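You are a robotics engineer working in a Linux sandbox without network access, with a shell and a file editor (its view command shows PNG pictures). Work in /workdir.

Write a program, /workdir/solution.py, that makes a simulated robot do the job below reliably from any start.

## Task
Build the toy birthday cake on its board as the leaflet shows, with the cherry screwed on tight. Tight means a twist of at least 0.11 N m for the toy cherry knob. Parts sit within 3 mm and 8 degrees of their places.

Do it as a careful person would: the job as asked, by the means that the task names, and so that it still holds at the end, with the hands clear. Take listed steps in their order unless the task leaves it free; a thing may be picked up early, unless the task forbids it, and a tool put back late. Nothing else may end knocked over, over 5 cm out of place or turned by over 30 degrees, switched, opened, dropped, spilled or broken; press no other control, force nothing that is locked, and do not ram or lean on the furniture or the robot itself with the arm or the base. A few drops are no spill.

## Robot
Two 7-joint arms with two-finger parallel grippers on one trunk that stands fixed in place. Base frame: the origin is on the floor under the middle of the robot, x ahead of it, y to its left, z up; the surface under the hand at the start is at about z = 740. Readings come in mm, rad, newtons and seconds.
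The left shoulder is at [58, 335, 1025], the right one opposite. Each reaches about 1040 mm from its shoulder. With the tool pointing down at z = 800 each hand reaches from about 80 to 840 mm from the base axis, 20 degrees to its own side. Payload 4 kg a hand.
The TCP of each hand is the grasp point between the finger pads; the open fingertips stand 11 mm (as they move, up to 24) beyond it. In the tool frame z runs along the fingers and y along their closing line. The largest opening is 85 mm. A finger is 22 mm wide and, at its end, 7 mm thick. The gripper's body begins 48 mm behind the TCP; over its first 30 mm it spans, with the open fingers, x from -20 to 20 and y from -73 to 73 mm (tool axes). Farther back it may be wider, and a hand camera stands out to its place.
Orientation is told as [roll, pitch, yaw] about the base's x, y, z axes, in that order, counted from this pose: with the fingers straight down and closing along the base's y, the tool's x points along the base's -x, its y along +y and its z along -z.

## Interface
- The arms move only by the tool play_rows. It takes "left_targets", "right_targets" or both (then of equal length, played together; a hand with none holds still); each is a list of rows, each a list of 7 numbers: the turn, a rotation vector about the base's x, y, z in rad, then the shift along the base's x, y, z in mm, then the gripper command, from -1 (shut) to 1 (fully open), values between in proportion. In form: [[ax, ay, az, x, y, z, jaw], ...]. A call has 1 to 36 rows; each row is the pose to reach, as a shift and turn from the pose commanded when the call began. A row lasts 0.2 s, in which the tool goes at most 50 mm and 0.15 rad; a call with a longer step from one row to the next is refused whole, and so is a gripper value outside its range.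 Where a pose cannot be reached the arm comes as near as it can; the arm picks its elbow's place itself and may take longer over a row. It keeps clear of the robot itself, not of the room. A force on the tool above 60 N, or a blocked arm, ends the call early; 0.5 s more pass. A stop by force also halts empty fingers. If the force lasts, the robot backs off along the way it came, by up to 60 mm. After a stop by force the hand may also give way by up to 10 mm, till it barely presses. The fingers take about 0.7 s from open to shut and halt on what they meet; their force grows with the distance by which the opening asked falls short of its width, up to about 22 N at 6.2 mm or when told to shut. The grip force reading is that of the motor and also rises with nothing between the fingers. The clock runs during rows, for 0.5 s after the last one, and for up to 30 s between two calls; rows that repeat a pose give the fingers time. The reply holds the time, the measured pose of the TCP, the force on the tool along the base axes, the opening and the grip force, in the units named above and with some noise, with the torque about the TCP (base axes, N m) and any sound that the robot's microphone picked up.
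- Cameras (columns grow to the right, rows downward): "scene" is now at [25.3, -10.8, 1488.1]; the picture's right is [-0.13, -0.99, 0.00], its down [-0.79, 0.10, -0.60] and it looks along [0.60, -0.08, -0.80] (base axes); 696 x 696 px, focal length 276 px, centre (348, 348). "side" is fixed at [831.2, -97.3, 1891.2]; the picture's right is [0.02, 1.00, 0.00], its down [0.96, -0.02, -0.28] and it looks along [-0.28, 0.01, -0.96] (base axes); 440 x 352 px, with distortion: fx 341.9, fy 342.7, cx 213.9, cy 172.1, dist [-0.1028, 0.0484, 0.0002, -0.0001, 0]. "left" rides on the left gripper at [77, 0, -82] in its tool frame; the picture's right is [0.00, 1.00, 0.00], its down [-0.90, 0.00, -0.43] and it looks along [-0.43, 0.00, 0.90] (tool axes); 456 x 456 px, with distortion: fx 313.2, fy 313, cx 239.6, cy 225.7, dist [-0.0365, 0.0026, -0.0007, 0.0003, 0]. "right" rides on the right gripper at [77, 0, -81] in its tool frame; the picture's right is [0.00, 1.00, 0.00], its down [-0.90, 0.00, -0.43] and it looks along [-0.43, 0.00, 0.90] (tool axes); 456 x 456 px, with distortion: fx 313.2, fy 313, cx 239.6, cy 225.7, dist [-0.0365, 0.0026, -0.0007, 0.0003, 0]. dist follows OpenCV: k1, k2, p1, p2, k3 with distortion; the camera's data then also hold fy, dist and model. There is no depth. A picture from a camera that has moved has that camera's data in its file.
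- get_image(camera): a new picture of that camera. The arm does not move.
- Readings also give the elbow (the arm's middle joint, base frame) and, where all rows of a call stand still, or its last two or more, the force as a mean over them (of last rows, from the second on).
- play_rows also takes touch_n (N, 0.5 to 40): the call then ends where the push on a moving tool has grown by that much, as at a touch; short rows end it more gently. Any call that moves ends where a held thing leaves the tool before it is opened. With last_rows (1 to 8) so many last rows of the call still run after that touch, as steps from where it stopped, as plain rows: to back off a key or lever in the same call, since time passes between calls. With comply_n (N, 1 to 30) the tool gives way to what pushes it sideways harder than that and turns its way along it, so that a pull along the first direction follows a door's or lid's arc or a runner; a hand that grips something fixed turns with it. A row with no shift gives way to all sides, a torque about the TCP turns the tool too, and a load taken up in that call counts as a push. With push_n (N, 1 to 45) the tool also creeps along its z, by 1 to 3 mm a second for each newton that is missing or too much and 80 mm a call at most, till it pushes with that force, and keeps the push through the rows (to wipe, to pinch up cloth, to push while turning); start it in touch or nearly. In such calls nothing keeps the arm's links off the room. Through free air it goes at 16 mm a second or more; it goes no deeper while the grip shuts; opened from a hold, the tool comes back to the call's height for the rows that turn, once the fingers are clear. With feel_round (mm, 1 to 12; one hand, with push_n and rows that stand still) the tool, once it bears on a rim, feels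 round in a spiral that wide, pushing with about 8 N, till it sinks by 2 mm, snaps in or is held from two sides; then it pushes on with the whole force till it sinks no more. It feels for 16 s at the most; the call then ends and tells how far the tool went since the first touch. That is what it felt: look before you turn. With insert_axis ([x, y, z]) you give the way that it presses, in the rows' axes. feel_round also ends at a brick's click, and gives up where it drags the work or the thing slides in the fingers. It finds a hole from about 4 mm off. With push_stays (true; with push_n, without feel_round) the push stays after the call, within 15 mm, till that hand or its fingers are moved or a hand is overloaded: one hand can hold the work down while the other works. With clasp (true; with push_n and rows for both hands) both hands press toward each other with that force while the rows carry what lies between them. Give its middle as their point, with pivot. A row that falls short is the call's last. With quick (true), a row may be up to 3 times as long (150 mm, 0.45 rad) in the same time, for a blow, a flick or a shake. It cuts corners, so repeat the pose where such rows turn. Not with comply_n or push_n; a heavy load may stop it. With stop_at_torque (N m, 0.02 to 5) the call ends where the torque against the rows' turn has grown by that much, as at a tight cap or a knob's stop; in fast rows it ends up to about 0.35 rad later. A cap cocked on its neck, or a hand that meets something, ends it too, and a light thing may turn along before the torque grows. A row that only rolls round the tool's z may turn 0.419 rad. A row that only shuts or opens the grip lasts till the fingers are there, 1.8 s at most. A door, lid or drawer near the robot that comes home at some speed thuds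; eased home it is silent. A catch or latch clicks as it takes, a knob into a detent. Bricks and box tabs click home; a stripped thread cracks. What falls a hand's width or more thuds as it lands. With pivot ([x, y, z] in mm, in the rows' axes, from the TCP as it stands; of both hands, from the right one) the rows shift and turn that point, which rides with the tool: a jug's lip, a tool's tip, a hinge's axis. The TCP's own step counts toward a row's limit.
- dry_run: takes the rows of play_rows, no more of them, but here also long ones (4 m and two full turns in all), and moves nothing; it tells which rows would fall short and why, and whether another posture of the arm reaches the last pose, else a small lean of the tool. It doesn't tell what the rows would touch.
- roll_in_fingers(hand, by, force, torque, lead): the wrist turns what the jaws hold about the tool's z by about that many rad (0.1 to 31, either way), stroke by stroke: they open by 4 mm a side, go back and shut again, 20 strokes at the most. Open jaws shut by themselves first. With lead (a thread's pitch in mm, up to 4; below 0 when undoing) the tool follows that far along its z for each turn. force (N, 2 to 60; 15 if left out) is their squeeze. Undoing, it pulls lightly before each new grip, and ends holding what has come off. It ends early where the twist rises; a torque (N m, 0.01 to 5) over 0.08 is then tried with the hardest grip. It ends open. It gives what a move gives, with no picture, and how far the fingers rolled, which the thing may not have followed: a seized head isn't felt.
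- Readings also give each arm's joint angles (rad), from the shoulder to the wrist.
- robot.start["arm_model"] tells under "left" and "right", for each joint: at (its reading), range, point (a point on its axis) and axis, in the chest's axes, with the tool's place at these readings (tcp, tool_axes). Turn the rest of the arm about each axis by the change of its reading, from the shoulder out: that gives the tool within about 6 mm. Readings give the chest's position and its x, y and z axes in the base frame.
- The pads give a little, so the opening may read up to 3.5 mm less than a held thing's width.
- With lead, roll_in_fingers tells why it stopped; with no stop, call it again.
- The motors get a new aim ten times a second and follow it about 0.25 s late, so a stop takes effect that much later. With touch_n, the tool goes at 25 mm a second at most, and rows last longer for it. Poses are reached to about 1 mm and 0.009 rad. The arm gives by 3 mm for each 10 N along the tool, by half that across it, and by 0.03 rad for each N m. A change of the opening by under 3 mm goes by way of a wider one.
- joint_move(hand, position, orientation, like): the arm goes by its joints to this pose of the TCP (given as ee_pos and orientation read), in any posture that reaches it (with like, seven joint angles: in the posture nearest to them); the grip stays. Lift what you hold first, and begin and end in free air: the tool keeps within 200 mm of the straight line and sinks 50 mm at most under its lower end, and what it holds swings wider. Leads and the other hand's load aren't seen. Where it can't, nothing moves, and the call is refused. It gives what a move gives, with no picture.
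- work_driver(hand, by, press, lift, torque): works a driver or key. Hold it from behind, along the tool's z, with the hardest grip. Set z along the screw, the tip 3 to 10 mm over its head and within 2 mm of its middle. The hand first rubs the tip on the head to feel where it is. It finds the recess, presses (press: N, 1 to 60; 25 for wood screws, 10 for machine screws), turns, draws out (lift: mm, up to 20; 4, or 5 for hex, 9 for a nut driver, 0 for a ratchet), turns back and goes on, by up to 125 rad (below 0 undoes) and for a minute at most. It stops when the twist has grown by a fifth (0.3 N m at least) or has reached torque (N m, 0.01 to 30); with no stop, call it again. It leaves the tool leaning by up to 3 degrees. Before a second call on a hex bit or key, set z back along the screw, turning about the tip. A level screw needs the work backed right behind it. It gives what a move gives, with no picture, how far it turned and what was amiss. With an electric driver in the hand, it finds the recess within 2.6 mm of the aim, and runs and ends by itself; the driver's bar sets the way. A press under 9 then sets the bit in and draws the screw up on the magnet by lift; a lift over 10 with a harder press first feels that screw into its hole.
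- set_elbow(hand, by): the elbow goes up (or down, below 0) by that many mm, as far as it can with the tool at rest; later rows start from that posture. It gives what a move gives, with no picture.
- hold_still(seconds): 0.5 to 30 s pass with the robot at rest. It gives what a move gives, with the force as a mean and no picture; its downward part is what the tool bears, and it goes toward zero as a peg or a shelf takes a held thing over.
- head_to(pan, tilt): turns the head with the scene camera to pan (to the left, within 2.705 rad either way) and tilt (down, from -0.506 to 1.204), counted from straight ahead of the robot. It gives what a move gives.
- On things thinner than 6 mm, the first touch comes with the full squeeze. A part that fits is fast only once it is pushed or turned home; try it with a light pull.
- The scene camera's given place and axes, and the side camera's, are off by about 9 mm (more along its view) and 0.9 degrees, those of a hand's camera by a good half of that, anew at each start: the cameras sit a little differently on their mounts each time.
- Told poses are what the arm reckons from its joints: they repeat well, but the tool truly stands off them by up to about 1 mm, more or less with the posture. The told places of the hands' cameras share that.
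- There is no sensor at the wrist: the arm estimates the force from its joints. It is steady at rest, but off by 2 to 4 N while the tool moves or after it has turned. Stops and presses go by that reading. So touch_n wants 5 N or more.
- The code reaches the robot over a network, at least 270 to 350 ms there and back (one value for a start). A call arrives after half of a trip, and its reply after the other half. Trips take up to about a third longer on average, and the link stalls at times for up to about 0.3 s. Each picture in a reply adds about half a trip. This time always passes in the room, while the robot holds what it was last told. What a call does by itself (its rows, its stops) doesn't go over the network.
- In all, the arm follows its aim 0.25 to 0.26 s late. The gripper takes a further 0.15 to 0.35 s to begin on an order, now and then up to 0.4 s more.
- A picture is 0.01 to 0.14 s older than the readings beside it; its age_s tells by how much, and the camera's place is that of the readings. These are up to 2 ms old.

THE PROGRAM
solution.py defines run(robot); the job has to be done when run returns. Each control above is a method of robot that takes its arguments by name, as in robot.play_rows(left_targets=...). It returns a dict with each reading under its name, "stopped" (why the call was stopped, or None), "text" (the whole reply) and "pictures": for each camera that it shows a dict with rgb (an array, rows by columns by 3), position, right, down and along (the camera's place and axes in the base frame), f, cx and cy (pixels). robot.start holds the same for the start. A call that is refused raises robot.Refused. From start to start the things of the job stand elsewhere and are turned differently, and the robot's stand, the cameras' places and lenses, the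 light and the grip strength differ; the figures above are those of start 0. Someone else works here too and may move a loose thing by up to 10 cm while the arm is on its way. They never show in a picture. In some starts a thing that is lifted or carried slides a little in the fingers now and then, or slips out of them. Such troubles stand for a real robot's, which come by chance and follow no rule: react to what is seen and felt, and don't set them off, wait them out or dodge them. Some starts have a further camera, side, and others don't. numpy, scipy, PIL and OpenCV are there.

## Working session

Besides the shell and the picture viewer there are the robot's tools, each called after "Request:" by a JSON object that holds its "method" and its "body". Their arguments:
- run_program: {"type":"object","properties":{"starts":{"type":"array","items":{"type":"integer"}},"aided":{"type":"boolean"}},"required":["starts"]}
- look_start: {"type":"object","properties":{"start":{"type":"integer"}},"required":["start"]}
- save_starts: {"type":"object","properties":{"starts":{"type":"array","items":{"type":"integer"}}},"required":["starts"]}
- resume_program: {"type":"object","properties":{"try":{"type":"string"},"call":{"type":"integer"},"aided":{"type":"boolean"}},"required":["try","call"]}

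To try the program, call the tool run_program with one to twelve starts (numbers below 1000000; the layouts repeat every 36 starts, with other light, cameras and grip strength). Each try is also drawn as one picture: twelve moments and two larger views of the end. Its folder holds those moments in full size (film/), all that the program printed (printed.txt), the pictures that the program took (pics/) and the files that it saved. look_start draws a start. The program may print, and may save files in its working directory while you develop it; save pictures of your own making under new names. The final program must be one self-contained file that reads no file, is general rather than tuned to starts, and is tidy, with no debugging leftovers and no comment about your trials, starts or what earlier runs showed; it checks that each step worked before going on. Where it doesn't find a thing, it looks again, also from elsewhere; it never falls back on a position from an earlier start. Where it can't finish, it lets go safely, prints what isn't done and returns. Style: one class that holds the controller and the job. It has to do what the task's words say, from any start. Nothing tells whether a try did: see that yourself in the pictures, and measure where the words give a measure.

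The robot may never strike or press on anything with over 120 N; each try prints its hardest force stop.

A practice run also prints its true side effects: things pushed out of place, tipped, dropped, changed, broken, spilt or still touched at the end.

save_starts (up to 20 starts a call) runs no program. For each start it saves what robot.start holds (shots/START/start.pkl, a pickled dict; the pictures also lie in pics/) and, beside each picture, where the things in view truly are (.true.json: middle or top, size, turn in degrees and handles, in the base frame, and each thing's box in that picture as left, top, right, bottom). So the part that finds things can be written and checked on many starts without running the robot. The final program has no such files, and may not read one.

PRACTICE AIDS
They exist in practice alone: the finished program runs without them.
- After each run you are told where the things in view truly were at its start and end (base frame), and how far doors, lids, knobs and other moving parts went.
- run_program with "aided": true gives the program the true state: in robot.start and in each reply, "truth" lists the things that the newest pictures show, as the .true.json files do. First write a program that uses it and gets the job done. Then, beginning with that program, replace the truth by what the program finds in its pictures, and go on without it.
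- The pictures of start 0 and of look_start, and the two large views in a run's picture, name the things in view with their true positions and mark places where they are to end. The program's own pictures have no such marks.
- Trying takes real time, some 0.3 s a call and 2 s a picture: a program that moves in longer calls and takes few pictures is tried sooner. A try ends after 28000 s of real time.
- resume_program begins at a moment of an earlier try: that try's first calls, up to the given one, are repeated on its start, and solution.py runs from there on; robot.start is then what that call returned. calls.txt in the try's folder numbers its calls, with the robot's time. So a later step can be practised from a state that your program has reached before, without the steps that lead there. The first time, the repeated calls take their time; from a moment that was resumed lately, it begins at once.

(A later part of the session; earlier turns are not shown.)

```bash
cd /workdir; mkdir -p v; cat > summ.py <<'E'
import pickle,json,glob,os,numpy as np
for s in range(36):
    d=pickle.load(open(f'shots/{s}/start.pkl','rb'))
    th={}
    for f in glob.glob(f'shots/{s}/pics/*.true.json'):
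        for t in json.load(open(f))['things']:
            th[(t['name'],tuple(t.get('centre',t.get('top',[]))))]=t
    print(s,list(d['pictures']),d['left_ee_pos'],d['right_ee_pos'],d['chest position'],d['head pan, tilt'],[ (v['rgb'].shape[:2],v['f']) for v in d['pictures'].values()])
    if s<4:
        for k,t in sorted(th.items()): print('   ',{a:b for a,b in t.items() if a!='box'})
    else:
        import collections
        print('   ',dict(collections.Counter((k[0].replace('toy ',''),tuple(int(x) for x in t['size'])) for k,t in sorted(th.items()))), set(t['foot_top_z'][0] for t in th.values()))
E
python3 summ.py
python3 -c "
import cv2
a=cv2.imread('shots/0/pics/000_scene.png')[200:420,200:520]
cv2.imwrite('v/a.png',cv2.resize(a,None,fx=4,fy=4,interpolation=cv2.INTER_CUBIC))"
```

```text
0 ['scene', 'right', 'left', 'side'] [420.0, 187.0, 1071.8] [434.2, -150.0, 1078.0] [-0.0, -0.1, 1024.8] [-0.133, 0.922] [((696, 696), 276.5), ((456, 456), 313.2), ((456, 456), 313.2), ((352, 440), 341.9)]
    {'name': 'chocolate toy slice', 'centre': [489.0, 141.0, 758.0], 'size': [50.0, 75.0, 36.0], 'yaw': 114.0, 'tilt': 0, 'foot_top_z': [740.0, 776.0]}
    {'name': 'chocolate toy slice', 'centre': [603.0, 122.0, 758.0], 'size': [50.0, 75.0, 36.0], 'yaw': 75.0, 'tilt': 0, 'foot_top_z': [740.0, 776.0]}
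    {'name': 'chocolate toy slice', 'centre': [664.0, 273.0, 758.0], 'size': [50.0, 75.0, 36.0], 'yaw': -12.0, 'tilt': 0, 'foot_top_z': [740.0, 776.0]}
    {'name': 'pink toy slice', 'centre': [411.0, -269.0, 758.0], 'size': [50.0, 75.0, 36.0], 'yaw': 111.0, 'tilt': 0, 'foot_top_z': [740.0, 776.0]}
    {'name': 'pink toy slice', 'centre': [550.0, -247.0, 758.0], 'size': [50.0, 75.0, 36.0], 'yaw': 143.0, 'tilt': 0, 'foot_top_z': [740.0, 776.0]}
    {'name': 'pink toy slice', 'centre': [570.0, 329.0, 758.0], 'size': [50.0, 75.0, 36.0], 'yaw': -172.0, 'tilt': 0, 'foot_top_z': [740.0, 776.0]}
    {'name': 'six-sided toy cake core', 'centre': [659.0, -561.0, 793.0], 'size': [50.0, 58.0, 106.0], 'yaw': -180.0, 'tilt': 0, 'foot_top_z': [740.0, 846.0]}
    {'name': 'toy berry', 'centre': [468.0, 275.0, 761.0], 'size': [22.0, 22.0, 42.0], 'yaw': 0.0, 'tilt': 0, 'foot_top_z': [740.0, 782.0]}
    {'name': 'toy berry', 'centre': [682.0, 134.0, 761.0], 'size': [22.0, 22.0, 42.0], 'yaw': 109.0, 'tilt': 0, 'foot_top_z': [740.0, 782.0]}
    {'name': 'toy candle', 'centre': [746.0, 274.0, 783.0], 'size': [13.0, 13.0, 74.0], 'yaw': -89.0, 'tilt': 0, 'foot_top_z': [746.0, 820.0]}
    {'name': 'toy candle', 'centre': [747.0, 194.0, 783.0], 'size': [13.0, 13.0, 74.0], 'yaw': -89.0, 'tilt': 0, 'foot_top_z': [746.0, 820.0]}
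    {'name': 'toy cream disc', 'centre': [822.0, -287.0, 744.0], 'size': [56.0, 56.0, 9.0], 'yaw': 179.0, 'tilt': 0, 'foot_top_z': [740.0, 749.0]}
    {'name': 'toy icing disc', 'centre': [432.0, -365.0, 746.0], 'size': [56.0, 56.0, 12.0], 'yaw': -148.0, 'tilt': 0, 'foot_top_z': [740.0, 752.0]}
    {'name': 'toy jam disc', 'centre': [570.0, -504.0, 744.0], 'size': [56.0, 56.0, 9.0], 'yaw': 135.0, 'tilt': 0, 'foot_top_z': [740.0, 749.0]}
    {'name': 'toy sponge disc', 'centre': [613.0, -382.0, 747.0], 'size': [56.0, 56.0, 14.0], 'yaw': -70.0, 'tilt': 0, 'foot_top_z': [740.0, 754.0]}
    {'name': 'toy sponge disc', 'centre': [719.0, -300.0, 747.0], 'size': [56.0, 56.0, 14.0], 'yaw': 15.0, 'tilt': 0, 'foot_top_z': [740.0, 754.0]}
1 ['scene', 'right', 'left', 'side'] [517.8, 354.2, 1068.3] [454.4, -72.2, 1057.7] [0.1, 0.0, 1024.9] [-0.106, 0.88] [((696, 696), 318.1), ((456, 456), 313.2), ((456, 456), 313.2), ((352, 440), 231.3)]
    {'name': 'chocolate toy slice', 'centre': [436.0, -1.0, 758.0], 'size': [50.0, 75.0, 36.0], 'yaw': -24.0, 'tilt': 0, 'foot_top_z': [740.0, 776.0]}
    {'name': 'chocolate toy slice', 'centre': [480.0, 138.0, 758.0], 'size': [50.0, 75.0, 36.0], 'yaw': -18.0, 'tilt': 0, 'foot_top_z': [740.0, 776.0]}
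    {'name': 'chocolate toy slice', 'centre': [899.0, 331.0, 758.0], 'size': [50.0, 75.0, 36.0], 'yaw': 97.0, 'tilt': 0, 'foot_top_z': [740.0, 776.0]}
    {'name': 'pink toy slice', 'centre': [622.0, -182.0, 758.0], 'size': [50.0, 75.0, 36.0], 'yaw': -153.0, 'tilt': 0, 'foot_top_z': [740.0, 776.0]}
    {'name': 'pink toy slice', 'centre': [641.0, 215.0, 758.0], 'size': [50.0, 75.0, 36.0], 'yaw': 92.0, 'tilt': 0, 'foot_top_z': [740.0, 776.0]}
    {'name': 'pink toy slice', 'centre': [817.0, -287.0, 758.0], 'size': [50.0, 75.0, 36.0], 'yaw': 38.0, 'tilt': 0, 'foot_top_z': [740.0, 776.0]}
    {'name': 'six-sided toy cake core', 'centre': [749.0, -490.0, 793.0], 'size': [50.0, 58.0, 106.0], 'yaw': -122.0, 'tilt': 0, 'foot_top_z': [740.0, 846.0]}
    {'name': 'toy berry', 'centre': [619.0, 336.0, 761.0], 'size': [22.0, 22.0, 42.0], 'yaw': -140.0, 'tilt': 0, 'foot_top_z': [740.0, 782.0]}
    {'name': 'toy berry', 'centre': [725.0, 240.0, 761.0], 'size': [22.0, 22.0, 42.0], 'yaw': -1.0, 'tilt': 0, 'foot_top_z': [740.0, 782.0]}
    {'name': 'toy candle', 'centre': [775.0, 255.0, 783.0], 'size': [13.0, 13.0, 74.0], 'yaw': -90.0, 'tilt': 0, 'foot_top_z': [746.0, 820.0]}
    {'name': 'toy candle', 'centre': [775.0, 335.0, 783.0], 'size': [13.0, 13.0, 74.0], 'yaw': -90.0, 'tilt': 0, 'foot_top_z': [746.0, 820.0]}
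    {'name': 'toy cream disc', 'centre': [716.0, -201.0, 744.0], 'size': [56.0, 56.0, 9.0], 'yaw': 19.0, 'tilt': 0, 'foot_top_z': [740.0, 749.0]}
    {'name': 'toy icing disc', 'centre': [912.0, -324.0, 746.0], 'size': [56.0, 56.0, 12.0], 'yaw': -18.0, 'tilt': 0, 'foot_top_z': [740.0, 752.0]}
    {'name': 'toy jam disc', 'centre': [682.0, -359.0, 744.0], 'size': [56.0, 56.0, 9.0], 'yaw': 40.0, 'tilt': 0, 'foot_top_z': [740.0, 749.0]}
    {'name': 'toy sponge disc', 'centre': [524.0, -208.0, 747.0], 'size': [56.0, 56.0, 14.0], 'yaw': 87.0, 'tilt': 0, 'foot_top_z': [740.0, 754.0]}
    {'name': 'toy sponge disc', 'centre': [548.0, -359.0, 747.0], 'size': [56.0, 56.0, 14.0], 'yaw': 164.0, 'tilt': 0, 'foot_top_z': [740.0, 754.0]}
2 ['scene', 'right', 'left', 'side'] [482.1, 251.1, 1056.2] [514.8, -173.5, 999.1] [0.0, 0.1, 1024.8] [-0.093, 0.899] [((696, 696), 359.6), ((456, 456), 313.2), ((456, 456), 313.2), ((352, 440), 366.5)]
    {'name': 'chocolate toy slice', 'centre': [379.0, -12.0, 758.0], 'size': [50.0, 75.0, 36.0], 'yaw': 146.0, 'tilt': 0, 'foot_top_z': [740.0, 776.0]}
    {'name': 'chocolate toy slice', 'centre': [505.0, 127.0, 758.0], 'size': [50.0, 75.0, 36.0], 'yaw': 140.0, 'tilt': 0, 'foot_top_z': [740.0, 776.0]}
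    {'name': 'chocolate toy slice', 'centre': [831.0, 259.0, 758.0], 'size': [50.0, 75.0, 36.0], 'yaw': -108.0, 'tilt': 0, 'foot_top_z': [740.0, 776.0]}
    {'name': 'pink toy slice', 'centre': [404.0, -269.0, 758.0], 'size': [50.0, 75.0, 36.0], 'yaw': 119.0, 'tilt': 0, 'foot_top_z': [740.0, 776.0]}
    {'name': 'pink toy slice', 'centre': [520.0, 232.0, 758.0], 'size': [50.0, 75.0, 36.0], 'yaw': -59.0, 'tilt': 0, 'foot_top_z': [740.0, 776.0]}
    {'name': 'pink toy slice', 'centre': [731.0, -291.0, 758.0], 'size': [50.0, 75.0, 36.0], 'yaw': 47.0, 'tilt': 0, 'foot_top_z': [740.0, 776.0]}
    {'name': 'six-sided toy cake core', 'centre': [400.0, -150.0, 793.0], 'size': [50.0, 58.0, 106.0], 'yaw': 69.0, 'tilt': 0, 'foot_top_z': [740.0, 846.0]}
    {'name': 'toy berry', 'centre': [521.0, 353.0, 761.0], 'size': [22.0, 22.0, 42.0], 'yaw': 20.0, 'tilt': 0, 'foot_top_z': [740.0, 782.0]}
    {'name': 'toy berry', 'centre': [750.0, 414.0, 761.0], 'size': [22.0, 22.0, 42.0], 'yaw': 12.0, 'tilt': 0, 'foot_top_z': [740.0, 782.0]}
    {'name': 'toy candle', 'centre': [696.0, 270.0, 783.0], 'size': [13.0, 13.0, 74.0], 'yaw': -89.0, 'tilt': 0, 'foot_top_z': [746.0, 820.0]}
    {'name': 'toy candle', 'centre': [697.0, 190.0, 783.0], 'size': [13.0, 13.0, 74.0], 'yaw': -89.0, 'tilt': 0, 'foot_top_z': [746.0, 820.0]}
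    {'name': 'toy cream disc', 'centre': [539.0, -390.0, 744.0], 'size': [56.0, 56.0, 9.0], 'yaw': 41.0, 'tilt': 0, 'foot_top_z': [740.0, 749.0]}
    {'name': 'toy icing disc', 'centre': [716.0, -386.0, 746.0], 'size': [56.0, 56.0, 12.0], 'yaw': 80.0, 'tilt': 0, 'foot_top_z': [740.0, 752.0]}
    {'name': 'toy jam disc', 'centre': [517.0, -224.0, 744.0], 'size': [56.0, 56.0, 9.0], 'yaw': -11.0, 'tilt': 0, 'foot_top_z': [740.0, 749.0]}
    {'name': 'toy sponge disc', 'centre': [490.0, -488.0, 747.0], 'size': [56.0, 56.0, 14.0], 'yaw': 175.0, 'tilt': 0, 'foot_top_z': [740.0, 754.0]}
    {'name': 'toy sponge disc', 'centre': [609.0, -273.0, 747.0], 'size': [56.0, 56.0, 14.0], 'yaw': 160.0, 'tilt': 0, 'foot_top_z': [740.0, 754.0]}
3 ['scene', 'right', 'left', 'side'] [507.6, 367.6, 1086.2] [530.4, -117.1, 1023.5] [0.1, -0.0, 1024.8] [0.07, 1.087] [((696, 696), 324.5), ((456, 456), 313.2), ((456, 456), 313.2), ((352, 440), 310.1)]
    {'name': 'chocolate toy slice', 'centre': [375.0, 107.0, 758.0], 'size': [50.0, 75.0, 36.0], 'yaw': -66.0, 'tilt': 0, 'foot_top_z': [740.0, 776.0]}
    {'name': 'chocolate toy slice', 'centre': [475.0, 370.0, 758.0], 'size': [50.0, 75.0, 36.0], 'yaw': -115.0, 'tilt': 0, 'foot_top_z': [740.0, 776.0]}
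    {'name': 'chocolate toy slice', 'centre': [810.0, 416.0, 758.0], 'size': [50.0, 75.0, 36.0], 'yaw': -35.0, 'tilt': 0, 'foot_top_z': [740.0, 776.0]}
    {'name': 'pink toy slice', 'centre': [317.0, -70.0, 758.0], 'size': [50.0, 75.0, 36.0], 'yaw': -119.0, 'tilt': 0, 'foot_top_z': [740.0, 776.0]}
    {'name': 'pink toy slice', 'centre': [726.0, -161.0, 758.0], 'size': [50.0, 75.0, 36.0], 'yaw': -42.0, 'tilt': 0, 'foot_top_z': [740.0, 776.0]}
    {'name': 'pink toy slice', 'centre': [816.0, 309.0, 758.0], 'size': [50.0, 75.0, 36.0], 'yaw': -85.0, 'tilt': 0, 'foot_top_z': [740.0, 776.0]}
    {'name': 'six-sided toy cake core', 'centre': [575.0, -217.0, 793.0], 'size': [50.0, 58.0, 106.0], 'yaw': -65.0, 'tilt': 0, 'foot_top_z': [740.0, 846.0]}
    {'name': 'toy berry', 'centre': [578.0, 197.0, 761.0], 'size': [22.0, 22.0, 42.0], 'yaw': 88.0, 'tilt': 0, 'foot_top_z': [740.0, 782.0]}
    {'name': 'toy berry', 'centre': [630.0, 223.0, 761.0], 'size': [22.0, 22.0, 42.0], 'yaw': 82.0, 'tilt': 0, 'foot_top_z': [740.0, 782.0]}
    {'name': 'toy candle', 'centre': [729.0, 347.0, 783.0], 'size': [13.0, 13.0, 74.0], 'yaw': -92.0, 'tilt': 0, 'foot_top_z': [746.0, 820.0]}
    {'name': 'toy candle', 'centre': [731.0, 427.0, 783.0], 'size': [13.0, 13.0, 74.0], 'yaw': -92.0, 'tilt': 0, 'foot_top_z': [746.0, 820.0]}
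    {'name': 'toy cream disc', 'centre': [596.0, -311.0, 744.0], 'size': [56.0, 56.0, 9.0], 'yaw': 170.0, 'tilt': 0, 'foot_top_z': [740.0, 749.0]}
    {'name': 'toy icing disc', 'centre': [705.0, -286.0, 746.0], 'size': [56.0, 56.0, 12.0], 'yaw': -7.0, 'tilt': 0, 'foot_top_z': [740.0, 752.0]}
    {'name': 'toy jam disc', 'centre': [805.0, -289.0, 744.0], 'size': [56.0, 56.0, 9.0], 'yaw': -56.0, 'tilt': 0, 'foot_top_z': [740.0, 749.0]}
    {'name': 'toy sponge disc', 'centre': [476.0, -110.0, 747.0], 'size': [56.0, 56.0, 14.0], 'yaw': 9.0, 'tilt': 0, 'foot_top_z': [740.0, 754.0]}
    {'name': 'toy sponge disc', 'centre': [494.0, -353.0, 747.0], 'size': [56.0, 56.0, 14.0], 'yaw': -141.0, 'tilt': 0, 'foot_top_z': [740.0, 754.0]}
4 ['scene', 'right', 'left', 'side'] [471.8, 355.5, 1038.9] [454.2, -73.8, 1061.0] [-0.1, 0.0, 1024.9] [-0.035, 0.88] [((696, 696), 274.6), ((456, 456), 313.2), ((456, 456), 313.2), ((352, 440), 421.6)]
    {('chocolate slice', (50, 75, 36)): 3, ('pink slice', (50, 75, 36)): 3, ('six-sided cake core', (50, 58, 106)): 1, ('berry', (22, 22, 42)): 2, ('candle', (13, 13, 74)): 2, ('cream disc', (56, 56, 9)): 1, ('icing disc', (56, 56, 12)): 1, ('jam disc', (56, 56, 9)): 1, ('sponge disc', (56, 56, 14)): 2} {746.0, 740.0}
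5 ['scene', 'right', 'left', 'side'] [487.2, 241.1, 986.6] [517.3, -165.3, 999.9] [0.2, 0.2, 1024.9] [-0.229, 1.052] [((696, 696), 288.6), ((456, 456), 313.2), ((456, 456), 313.2), ((352, 440), 325.0)]
    {('chocolate slice', (50, 75, 36)): 3, ('pink slice', (50, 75, 36)): 3, ('six-sided cake core', (50, 58, 106)): 1, ('berry', (22, 22, 42)): 2, ('candle', (13, 13, 74)): 2, ('cream disc', (56, 56, 9)): 1, ('icing disc', (56, 56, 12)): 1, ('jam disc', (56, 56, 9)): 1, ('sponge disc', (56, 56, 14)): 2} {738.0, 746.0, 740.0}
6 ['scene', 'right', 'left', 'side'] [497.5, 348.0, 1053.4] [535.2, -91.8, 1006.1] [-0.2, 0.1, 1024.8] [0.047, 0.843] [((696, 696), 317.0), ((456, 456), 313.2), ((456, 456), 313.2), ((352, 440), 420.0)]
    {('chocolate slice', (50, 75, 36)): 3, ('pink slice', (50, 75, 36)): 3, ('six-sided cake core', (50, 58, 106)): 1, ('berry', (22, 22, 42)): 2, ('candle', (13, 13, 74)): 2, ('cream disc', (56, 56, 9)): 1, ('icing disc', (56, 56, 12)): 1, ('jam disc', (56, 56, 9)): 1, ('sponge disc', (56, 56, 14)): 2} {746.0, 740.0}
7 ['scene', 'right', 'left', 'side'] [485.4, 309.5, 1082.5] [431.0, -161.1, 1074.8] [-0.0, 0.0, 1024.7] [-0.25, 0.899] [((696, 696), 290.1), ((456, 456), 313.2), ((456, 456), 313.2), ((352, 440), 388.1)]
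    {('chocolate slice', (50, 75, 36)): 3, ('pink slice', (50, 75, 36)): 3, ('six-sided cake core', (50, 58, 106)): 1, ('berry', (22, 22, 42)): 2, ('candle', (13, 13, 74)): 2, ('cream disc', (56, 56, 9)): 1, ('icing disc', (56, 56, 12)): 1, ('jam disc', (56, 56, 9)): 1, ('sponge disc', (56, 56, 14)): 2} {746.0, 740.0}
8 ['scene', 'right', 'left', 'side'] [518.9, 351.8, 1018.5] [520.9, -154.3, 1004.2] [0.0, -0.1, 1024.8] [0.056, 0.92] [((696, 696), 337.5), ((456, 456), 313.2), ((456, 456), 313.2), ((352, 440), 292.8)]
    {('chocolate slice', (50, 75, 36)): 3, ('pink slice', (50, 75, 36)): 3, ('six-sided cake core', (50, 58, 106)): 1, ('berry', (22, 22, 42)): 2, ('candle', (13, 13, 74)): 2, ('cream disc', (56, 56, 9)): 1, ('icing disc', (56, 56, 12)): 1, ('jam disc', (56, 56, 9)): 1, ('sponge disc', (56, 56, 14)): 2} {746.0, 740.0}
9 ['scene', 'right', 'left', 'side'] [432.2, 155.7, 1074.2] [469.9, -273.3, 1020.8] [0.0, -0.0, 1024.9] [-0.248, 0.915] [((696, 696), 337.7), ((456, 456), 313.2), ((456, 456), 313.2), ((352, 440), 269.4)]
    {('chocolate slice', (50, 75, 36)): 3, ('pink slice', (50, 75, 36)): 3, ('six-sided cake core', (50, 58, 106)): 1, ('berry', (22, 22, 42)): 2, ('candle', (13, 13, 74)): 2, ('cream disc', (56, 56, 9)): 1, ('icing disc', (56, 56, 12)): 1, ('jam disc', (56, 56, 9)): 1, ('sponge disc', (56, 56, 14)): 2} {746.0, 740.0}
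10 ['scene', 'right', 'left', 'side'] [496.8, 221.2, 991.6] [520.1, -155.7, 1004.1] [0.1, -0.1, 1024.7] [-0.143, 0.96] [((696, 696), 300.7), ((456, 456), 313.2), ((456, 456), 313.2), ((352, 440), 309.3)]
    {('chocolate slice', (50, 75, 36)): 3, ('pink slice', (50, 75, 36)): 3, ('six-sided cake core', (50, 58, 106)): 1, ('berry', (22, 22, 42)): 2, ('candle', (13, 13, 74)): 2, ('cream disc', (56, 56, 9)): 1, ('icing disc', (56, 56, 12)): 1, ('jam disc', (56, 56, 9)): 1, ('sponge disc', (56, 56, 14)): 2} {746.0, 740.0}
11 ['scene', 'right', 'left', 'side'] [457.3, 293.5, 1069.4] [505.4, -200.2, 1033.2] [0.1, -0.1, 1024.7] [-0.14, 0.826] [((696, 696), 281.7), ((456, 456), 313.2), ((456, 456), 313.2), ((352, 440), 328.4)]
    {('chocolate slice', (50, 75, 36)): 3, ('pink slice', (50, 75, 36)): 3, ('six-sided cake core', (50, 58, 106)): 1, ('berry', (22, 22, 42)): 2, ('candle', (13, 13, 74)): 2, ('cream disc', (56, 56, 9)): 1, ('icing disc', (56, 56, 12)): 1, ('jam disc', (56, 56, 9)): 1, ('sponge disc', (56, 56, 14)): 2} {746.0, 740.0}
12 ['scene', 'right', 'left', 'side'] [475.8, 263.8, 1024.8] [444.7, -117.8, 1069.6] [0.1, -0.0, 1024.9] [-0.038, 0.941] [((696, 696), 304.0), ((456, 456), 313.2), ((456, 456), 313.2), ((352, 440), 394.9)]
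    {('chocolate slice', (50, 75, 36)): 3, ('pink slice', (50, 75, 36)): 3, ('six-sided cake core', (50, 58, 106)): 1, ('berry', (22, 22, 42)): 2, ('candle', (13, 13, 74)): 2, ('cream disc', (56, 56, 9)): 1, ('icing disc', (56, 56, 12)): 1, ('jam disc', (56, 56, 9)): 1, ('sponge disc', (56, 56, 14)): 2} {746.0, 740.0}
13 ['scene', 'right', 'left', 'side'] [468.1, 276.5, 1074.9] [502.9, -206.2, 990.2] [-0.1, 0.1, 1024.6] [0.038, 0.885] [((696, 696), 347.5), ((456, 456), 313.2), ((456, 456), 313.2), ((352, 440), 336.5)]
    {('chocolate slice', (50, 75, 36)): 3, ('pink slice', (50, 75, 36)): 3, ('six-sided cake core', (50, 58, 106)): 1, ('berry', (22, 22, 42)): 2, ('candle', (13, 13, 74)): 2, ('cream disc', (56, 56, 9)): 1, ('icing disc', (56, 56, 12)): 1, ('jam disc', (56, 56, 9)): 1, ('sponge disc', (56, 56, 14)): 2} {746.0, 740.0}
14 ['scene', 'right', 'left', 'side'] [473.6, 267.3, 1011.9] [525.8, -138.7, 1032.3] [0.1, 0.1, 1024.7] [-0.161, 0.934] [((696, 696), 322.8), ((456, 456), 313.2), ((456, 456), 313.2), ((352, 440), 318.7)]
    {('chocolate slice', (50, 75, 36)): 3, ('pink slice', (50, 75, 36)): 3, ('six-sided cake core', (50, 58, 106)): 1, ('berry', (22, 22, 42)): 2, ('candle', (13, 13, 74)): 2, ('cream disc', (56, 56, 9)): 1, ('icing disc', (56, 56, 12)): 1, ('jam disc', (56, 56, 9)): 1, ('sponge disc', (56, 56, 14)): 2} {746.0, 740.0}
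15 ['scene', 'right', 'left', 'side'] [478.5, 405.2, 1005.2] [453.3, -79.6, 1066.6] [-0.0, 0.1, 1024.9] [0.033, 1.054] [((696, 696), 353.3), ((456, 456), 313.2), ((456, 456), 313.2), ((352, 440), 353.2)]
    {('chocolate slice', (50, 75, 36)): 3, ('pink slice', (50, 75, 36)): 3, ('six-sided cake core', (50, 58, 106)): 1, ('berry', (22, 22, 42)): 2, ('candle', (13, 13, 74)): 2, ('cream disc', (56, 56, 9)): 1, ('icing disc', (56, 56, 12)): 1, ('jam disc', (56, 56, 9)): 1, ('sponge disc', (56, 56, 14)): 2} {746.0, 740.0}
16 ['scene', 'right', 'left', 'side'] [402.2, 223.5, 1094.5] [453.9, -72.6, 1033.4] [-0.2, -0.1, 1024.7] [-0.134, 0.909] [((696, 696), 293.0), ((456, 456), 313.2), ((456, 456), 313.2), ((352, 440), 333.1)]
    {('chocolate slice', (50, 75, 36)): 3, ('pink slice', (50, 75, 36)): 3, ('six-sided cake core', (50, 58, 106)): 1, ('berry', (22, 22, 42)): 2, ('candle', (13, 13, 74)): 2, ('cream disc', (56, 56, 9)): 1, ('icing disc', (56, 56, 12)): 1, ('jam disc', (56, 56, 9)): 1, ('sponge disc', (56, 56, 14)): 2} {746.0, 740.0}
17 ['scene', 'right', 'left', 'side'] [465.6, 280.8, 1072.7] [440.6, -132.2, 1071.2] [0.0, 0.1, 1024.6] [-0.061, 1.047] [((696, 696), 280.9), ((456, 456), 313.2), ((456, 456), 313.2), ((352, 440), 375.3)]
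    {('chocolate slice', (50, 75, 36)): 3, ('pink slice', (50, 75, 36)): 3, ('six-sided cake core', (50, 58, 106)): 1, ('berry', (22, 22, 42)): 2, ('candle', (13, 13, 74)): 2, ('cream disc', (56, 56, 9)): 1, ('icing disc', (56, 56, 12)): 1, ('jam disc', (56, 56, 9)): 1, ('sponge disc', (56, 56, 14)): 2} {746.0, 740.0}
18 ['scene', 'right', 'left', 'side'] [416.7, 194.7, 1087.6] [509.2, -190.4, 1034.9] [-0.0, -0.1, 1024.7] [-0.192, 0.944] [((696, 696), 316.4), ((456, 456), 313.2), ((456, 456), 313.2), ((352, 440), 381.0)]
    {('chocolate slice', (50, 75, 36)): 3, ('pink slice', (50, 75, 36)): 3, ('six-sided cake core', (50, 58, 106)): 1, ('berry', (22, 22, 42)): 2, ('candle', (13, 13, 74)): 2, ('cream disc', (56, 56, 9)): 1, ('icing disc', (56, 56, 12)): 1, ('jam disc', (56, 56, 9)): 1, ('sponge disc', (56, 56, 14)): 2} {746.0, 740.0}
19 ['scene', 'right', 'left', 'side'] [519.8, 269.9, 1005.3] [516.2, -169.3, 1025.4] [0.1, -0.1, 1024.7] [-0.164, 0.972] [((696, 696), 271.6), ((456, 456), 313.2), ((456, 456), 313.2), ((352, 440), 310.8)]
    {('chocolate slice', (50, 75, 36)): 3, ('pink slice', (50, 75, 36)): 3, ('six-sided cake core', (50, 58, 106)): 1, ('berry', (22, 22, 42)): 2, ('candle', (13, 13, 74)): 2, ('cream disc', (56, 56, 9)): 1, ('icing disc', (56, 56, 12)): 1, ('jam disc', (56, 56, 9)): 1, ('sponge disc', (56, 56, 14)): 2} {746.0, 740.0}
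20 ['scene', 'right', 'left', 'side'] [453.0, 301.0, 1041.4] [434.0, -152.2, 1065.9] [0.1, 0.2, 1024.7] [-0.014, 0.949] [((696, 696), 259.3), ((456, 456), 313.2), ((456, 456), 313.2), ((352, 440), 431.1)]
    {('chocolate slice', (50, 75, 36)): 3, ('pink slice', (50, 75, 36)): 3, ('six-sided cake core', (50, 58, 106)): 1, ('berry', (22, 22, 42)): 2, ('candle', (13, 13, 74)): 2, ('cream disc', (56, 56, 9)): 1, ('icing disc', (56, 56, 12)): 1, ('jam disc', (56, 56, 9)): 1, ('sponge disc', (56, 56, 14)): 2} {746.0, 740.0}
21 ['scene', 'right', 'left', 'side'] [477.5, 259.5, 1027.6] [513.5, -178.8, 988.9] [-0.1, -0.2, 1024.9] [-0.08, 0.806] [((696, 696), 334.7), ((456, 456), 313.2), ((456, 456), 313.2), ((352, 440), 431.1)]
    {('chocolate slice', (50, 75, 36)): 3, ('pink slice', (50, 75, 36)): 3, ('six-sided cake core', (50, 58, 106)): 1, ('berry', (22, 22, 42)): 2, ('candle', (13, 13, 74)): 2, ('cream disc', (56, 56, 9)): 1, ('icing disc', (56, 56, 12)): 1, ('jam disc', (56, 56, 9)): 1, ('sponge disc', (56, 56, 14)): 2} {746.0, 740.0}
22 ['scene', 'right', 'left', 'side'] [479.4, 256.8, 1043.9] [432.3, -157.7, 1066.2] [-0.0, 0.1, 1024.6] [-0.215, 0.862] [((696, 696), 288.0), ((456, 456), 313.2), ((456, 456), 313.2), ((352, 440), 386.9)]
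    {('chocolate slice', (50, 75, 36)): 3, ('pink slice', (50, 75, 36)): 3, ('six-sided cake core', (50, 58, 106)): 1, ('berry', (22, 22, 42)): 2, ('candle', (13, 13, 74)): 2, ('cream disc', (56, 56, 9)): 1, ('icing disc', (56, 56, 12)): 1, ('jam disc', (56, 56, 9)): 1, ('sponge disc', (56, 56, 14)): 2} {746.0, 740.0}
23 ['scene', 'right', 'left', 'side'] [476.7, 261.0, 1002.0] [419.0, -636.5, 1002.0] [0.1, 0.0, 1025.0] [-0.079, 0.801] [((696, 696), 314.4), ((456, 456), 313.2), ((456, 456), 313.2), ((352, 440), 368.1)]
    {('chocolate slice', (50, 75, 36)): 3, ('pink slice', (50, 75, 36)): 3, ('six-sided cake core', (50, 58, 106)): 1, ('berry', (22, 22, 42)): 2, ('candle', (13, 13, 74)): 2, ('cream disc', (56, 56, 9)): 1, ('icing disc', (56, 56, 12)): 1, ('jam disc', (56, 56, 9)): 1, ('sponge disc', (56, 56, 14)): 2} {746.0, 740.0}
24 ['scene', 'right', 'left', 'side'] [457.7, 293.6, 1023.0] [526.6, -134.2, 1030.7] [0.2, -0.1, 1024.8] [-0.14, 1.115] [((696, 696), 267.3), ((456, 456), 313.2), ((456, 456), 313.2), ((352, 440), 350.8)]
    {('chocolate slice', (50, 75, 36)): 3, ('pink slice', (50, 75, 36)): 3, ('six-sided cake core', (50, 58, 106)): 1, ('berry', (22, 22, 42)): 2, ('candle', (13, 13, 74)): 2, ('cream disc', (56, 56, 9)): 1, ('icing disc', (56, 56, 12)): 1, ('jam disc', (56, 56, 9)): 1, ('sponge disc', (56, 56, 14)): 2} {746.0, 740.0}
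25 ['scene', 'right', 'left', 'side'] [511.3, 362.7, 1027.9] [452.6, -79.0, 1033.0] [-0.0, -0.0, 1024.8] [-0.147, 1.023] [((696, 696), 328.3), ((456, 456), 313.2), ((456, 456), 313.2), ((352, 440), 385.0)]
    {('chocolate slice', (50, 75, 36)): 3, ('pink slice', (50, 75, 36)): 3, ('six-sided cake core', (50, 58, 106)): 1, ('berry', (22, 22, 42)): 2, ('candle', (13, 13, 74)): 2, ('cream disc', (56, 56, 9)): 1, ('icing disc', (56, 56, 12)): 1, ('jam disc', (56, 56, 9)): 1, ('sponge disc', (56, 56, 14)): 2} {746.0, 740.0}
26 ['scene', 'right', 'left', 'side'] [481.6, 251.8, 1084.4] [436.5, -143.7, 1059.2] [-0.2, -0.1, 1024.8] [-0.19, 1.002] [((696, 696), 329.4), ((456, 456), 313.2), ((456, 456), 313.2), ((352, 440), 431.1)]
    {('chocolate slice', (50, 75, 36)): 3, ('pink slice', (50, 75, 36)): 3, ('six-sided cake core', (50, 58, 106)): 1, ('berry', (22, 22, 42)): 2, ('candle', (13, 13, 74)): 2, ('cream disc', (56, 56, 9)): 1, ('icing disc', (56, 56, 12)): 1, ('jam disc', (56, 56, 9)): 1, ('sponge disc', (56, 56, 14)): 2} {746.0, 740.0}
27 ['scene', 'right', 'left', 'side'] [465.2, 280.9, 1042.3] [442.6, -123.3, 1050.3] [0.0, 0.1, 1024.7] [-0.113, 1.087] [((696, 696), 296.9), ((456, 456), 313.2), ((456, 456), 313.2), ((352, 440), 334.1)]
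    {('chocolate slice', (50, 75, 36)): 3, ('pink slice', (50, 75, 36)): 3, ('six-sided cake core', (50, 58, 106)): 1, ('berry', (22, 22, 42)): 2, ('candle', (13, 13, 74)): 2, ('cream disc', (56, 56, 9)): 1, ('icing disc', (56, 56, 12)): 1, ('jam disc', (56, 56, 9)): 1, ('sponge disc', (56, 56, 14)): 2} {746.0, 740.0}
28 ['scene', 'right', 'left', 'side'] [443.5, 313.7, 1041.4] [455.3, -65.6, 1084.5] [-0.1, -0.0, 1024.9] [0.089, 1.03] [((696, 696), 327.1), ((456, 456), 313.2), ((456, 456), 313.2), ((352, 440), 271.5)]
    {('chocolate slice', (50, 75, 36)): 3, ('pink slice', (50, 75, 36)): 3, ('six-sided cake core', (50, 58, 106)): 1, ('berry', (22, 22, 42)): 2, ('candle', (13, 13, 74)): 2, ('cream disc', (56, 56, 9)): 1, ('icing disc', (56, 56, 12)): 1, ('jam disc', (56, 56, 9)): 1, ('sponge disc', (56, 56, 14)): 2} {746.0, 740.0}
29 ['scene', 'right', 'left', 'side'] [524.2, 144.1, 1008.6] [439.2, -320.2, 1076.7] [0.1, -0.1, 1024.7] [-0.274, 1.002] [((696, 696), 300.9), ((456, 456), 313.2), ((456, 456), 313.2), ((352, 440), 416.2)]
    {('chocolate slice', (50, 75, 36)): 3, ('pink slice', (50, 75, 36)): 3, ('six-sided cake core', (50, 58, 106)): 1, ('berry', (22, 22, 42)): 2, ('candle', (13, 13, 74)): 2, ('cream disc', (56, 56, 9)): 1, ('icing disc', (56, 56, 12)): 1, ('jam disc', (56, 56, 9)): 1, ('sponge disc', (56, 56, 14)): 2} {746.0, 740.0}
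30 ['scene', 'right', 'left', 'side'] [499.2, 379.5, 1059.6] [453.3, -78.7, 1043.2] [-0.0, -0.0, 1024.7] [-0.12, 0.805] [((696, 696), 341.9), ((456, 456), 313.2), ((456, 456), 313.2), ((352, 440), 311.4)]
    {('chocolate slice', (50, 75, 36)): 3, ('pink slice', (50, 75, 36)): 3, ('six-sided cake core', (50, 58, 106)): 1, ('berry', (22, 22, 42)): 2, ('candle', (13, 13, 74)): 2, ('cream disc', (56, 56, 9)): 1, ('icing disc', (56, 56, 12)): 1, ('jam disc', (56, 56, 9)): 1, ('sponge disc', (56, 56, 14)): 2} {746.0, 740.0}
31 ['scene', 'right', 'left', 'side'] [435.0, 149.1, 1095.6] [510.0, -280.8, 1049.0] [0.2, 0.0, 1025.0] [-0.269, 1.051] [((696, 696), 329.4), ((456, 456), 313.2), ((456, 456), 313.2), ((352, 440), 302.5)]
    {('chocolate slice', (50, 75, 36)): 3, ('pink slice', (50, 75, 36)): 3, ('six-sided cake core', (50, 58, 106)): 1, ('berry', (22, 22, 42)): 2, ('candle', (13, 13, 74)): 2, ('cream disc', (56, 56, 9)): 1, ('icing disc', (56, 56, 12)): 1, ('jam disc', (56, 56, 9)): 1, ('sponge disc', (56, 56, 14)): 2} {746.0, 740.0}
32 ['scene', 'right', 'left', 'side'] [513.3, 178.2, 1026.2] [457.8, -293.3, 1031.6] [-0.0, -0.0, 1024.9] [-0.098, 0.857] [((696, 696), 262.2), ((456, 456), 313.2), ((456, 456), 313.2), ((352, 440), 431.1)]
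    {('chocolate slice', (50, 75, 36)): 3, ('pink slice', (50, 75, 36)): 3, ('six-sided cake core', (50, 58, 106)): 1, ('berry', (22, 22, 42)): 2, ('candle', (13, 13, 74)): 2, ('cream disc', (56, 56, 9)): 1, ('icing disc', (56, 56, 12)): 1, ('jam disc', (56, 56, 9)): 1, ('sponge disc', (56, 56, 14)): 2} {746.0, 740.0}
33 ['scene', 'right', 'left', 'side'] [439.4, 319.9, 1062.9] [458.8, -36.2, 996.4] [-0.0, -0.1, 1024.8] [-0.044, 0.836] [((696, 696), 333.4), ((456, 456), 313.2), ((456, 456), 313.2), ((352, 440), 412.6)]
    {('chocolate slice', (50, 75, 36)): 3, ('pink slice', (50, 75, 36)): 3, ('six-sided cake core', (50, 58, 106)): 1, ('berry', (22, 22, 42)): 2, ('candle', (13, 13, 74)): 2, ('cream disc', (56, 56, 9)): 1, ('icing disc', (56, 56, 12)): 1, ('jam disc', (56, 56, 9)): 1, ('sponge disc', (56, 56, 14)): 2} {746.0, 740.0}
34 ['scene', 'right', 'left', 'side'] [517.3, 354.4, 1020.5] [375.4, -26.0, 1039.0] [0.2, -0.2, 1024.7] [0.197, 0.962] [((696, 696), 351.2), ((456, 456), 313.2), ((456, 456), 313.2), ((352, 440), 347.0)]
    {('chocolate slice', (50, 75, 36)): 3, ('pink slice', (50, 75, 36)): 3, ('six-sided cake core', (50, 58, 106)): 1, ('berry', (22, 22, 42)): 2, ('candle', (13, 13, 74)): 2, ('cream disc', (56, 56, 9)): 1, ('icing disc', (56, 56, 12)): 1, ('jam disc', (56, 56, 9)): 1, ('sponge disc', (56, 56, 14)): 2} {746.0, 740.0}
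35 ['scene', 'right', 'left', 'side'] [520.0, 356.0, 988.6] [449.6, -98.5, 1029.8] [-0.1, -0.2, 1024.7] [-0.051, 0.916] [((696, 696), 357.7), ((456, 456), 313.2), ((456, 456), 313.2), ((352, 440), 288.9)]
    {('chocolate slice', (50, 75, 36)): 3, ('pink slice', (50, 75, 36)): 3, ('six-sided cake core', (50, 58, 106)): 1, ('berry', (22, 22, 42)): 2, ('candle', (13, 13, 74)): 2, ('cream disc', (56, 56, 9)): 1, ('icing disc', (56, 56, 12)): 1, ('jam disc', (56, 56, 9)): 1, ('sponge disc', (56, 56, 14)): 2} {746.0, 740.0}
```

View /workdir/v/a.png

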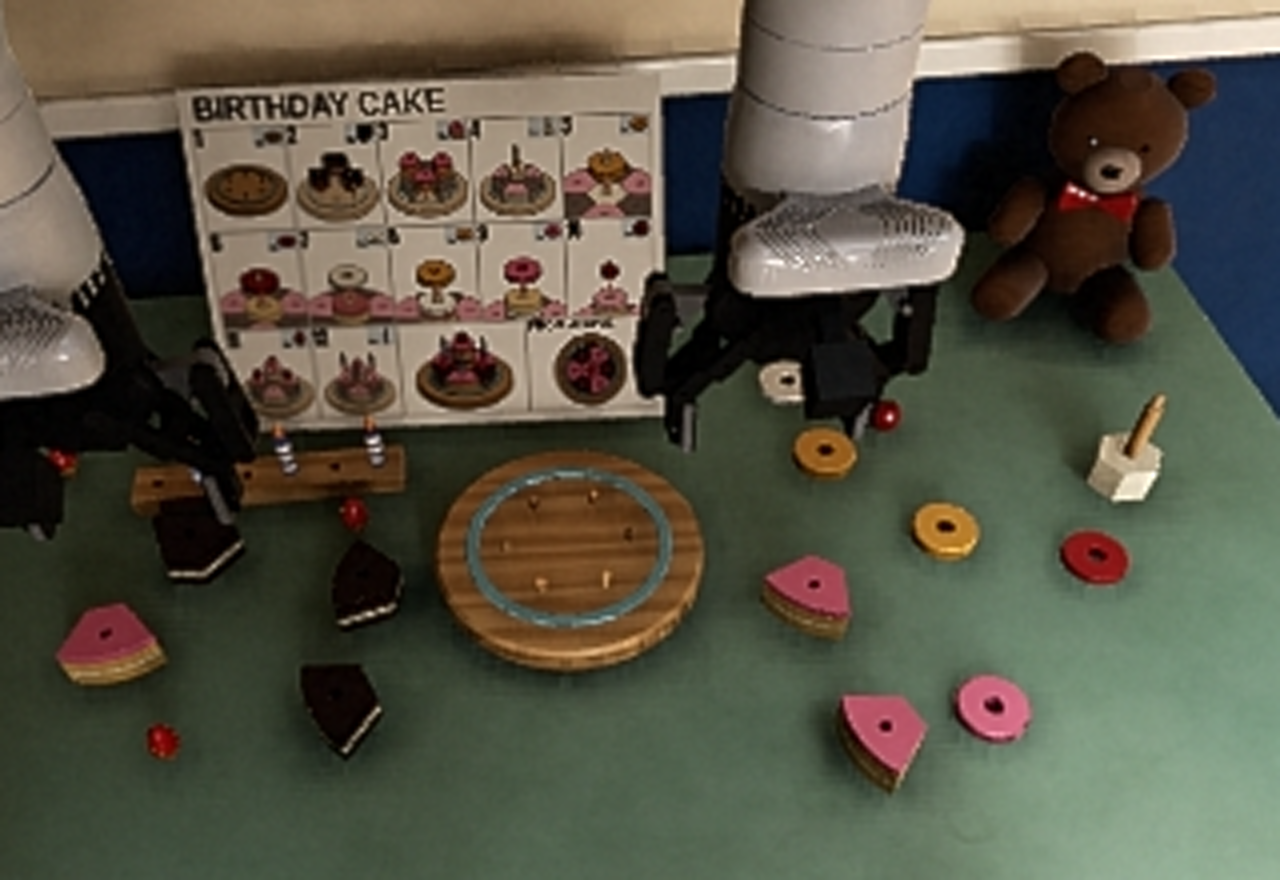

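```bash
cd /workdir; cat > mont.py <<'E'
import pickle,cv2,numpy as np,sys
def ortho(p,z=740,x0=230,x1=1080,y0=-700,y1=700,s=0.32):
    xs=x1-np.arange(int((x1-x0)*s))/s; ys=y1-np.arange(int((y1-y0)*s))/s
    X,Y=np.meshgrid(xs,ys,indexing='ij'); P=np.stack([X,Y,X*0+z],-1)-p['position']
    d=P@p['along']; u=P@p['right']/d*p['f']+p['cx']; v=P@p['down']/d*p['f']+p['cy']
    return cv2.remap(p['rgb'][...,::-1].copy(),u.astype('f4'),v.astype('f4'),cv2.INTER_CUBIC)
for k in range(2):
    ims=[]
    for s in range(k*18,k*18+18):
        d=pickle.load(open(f'shots/{s}/start.pkl','rb'))
        im=ortho(d['pictures']['scene']); cv2.putText(im,str(s),(5,20),0,.7,(0,255,255),2); ims.append(im)
    cv2.imwrite(f'v/m{k}.png',np.vstack([np.hstack(ims[i*3:i*3+3]) for i in range(6)]))
E
python3 mont.py
```

```text
(no output)
```

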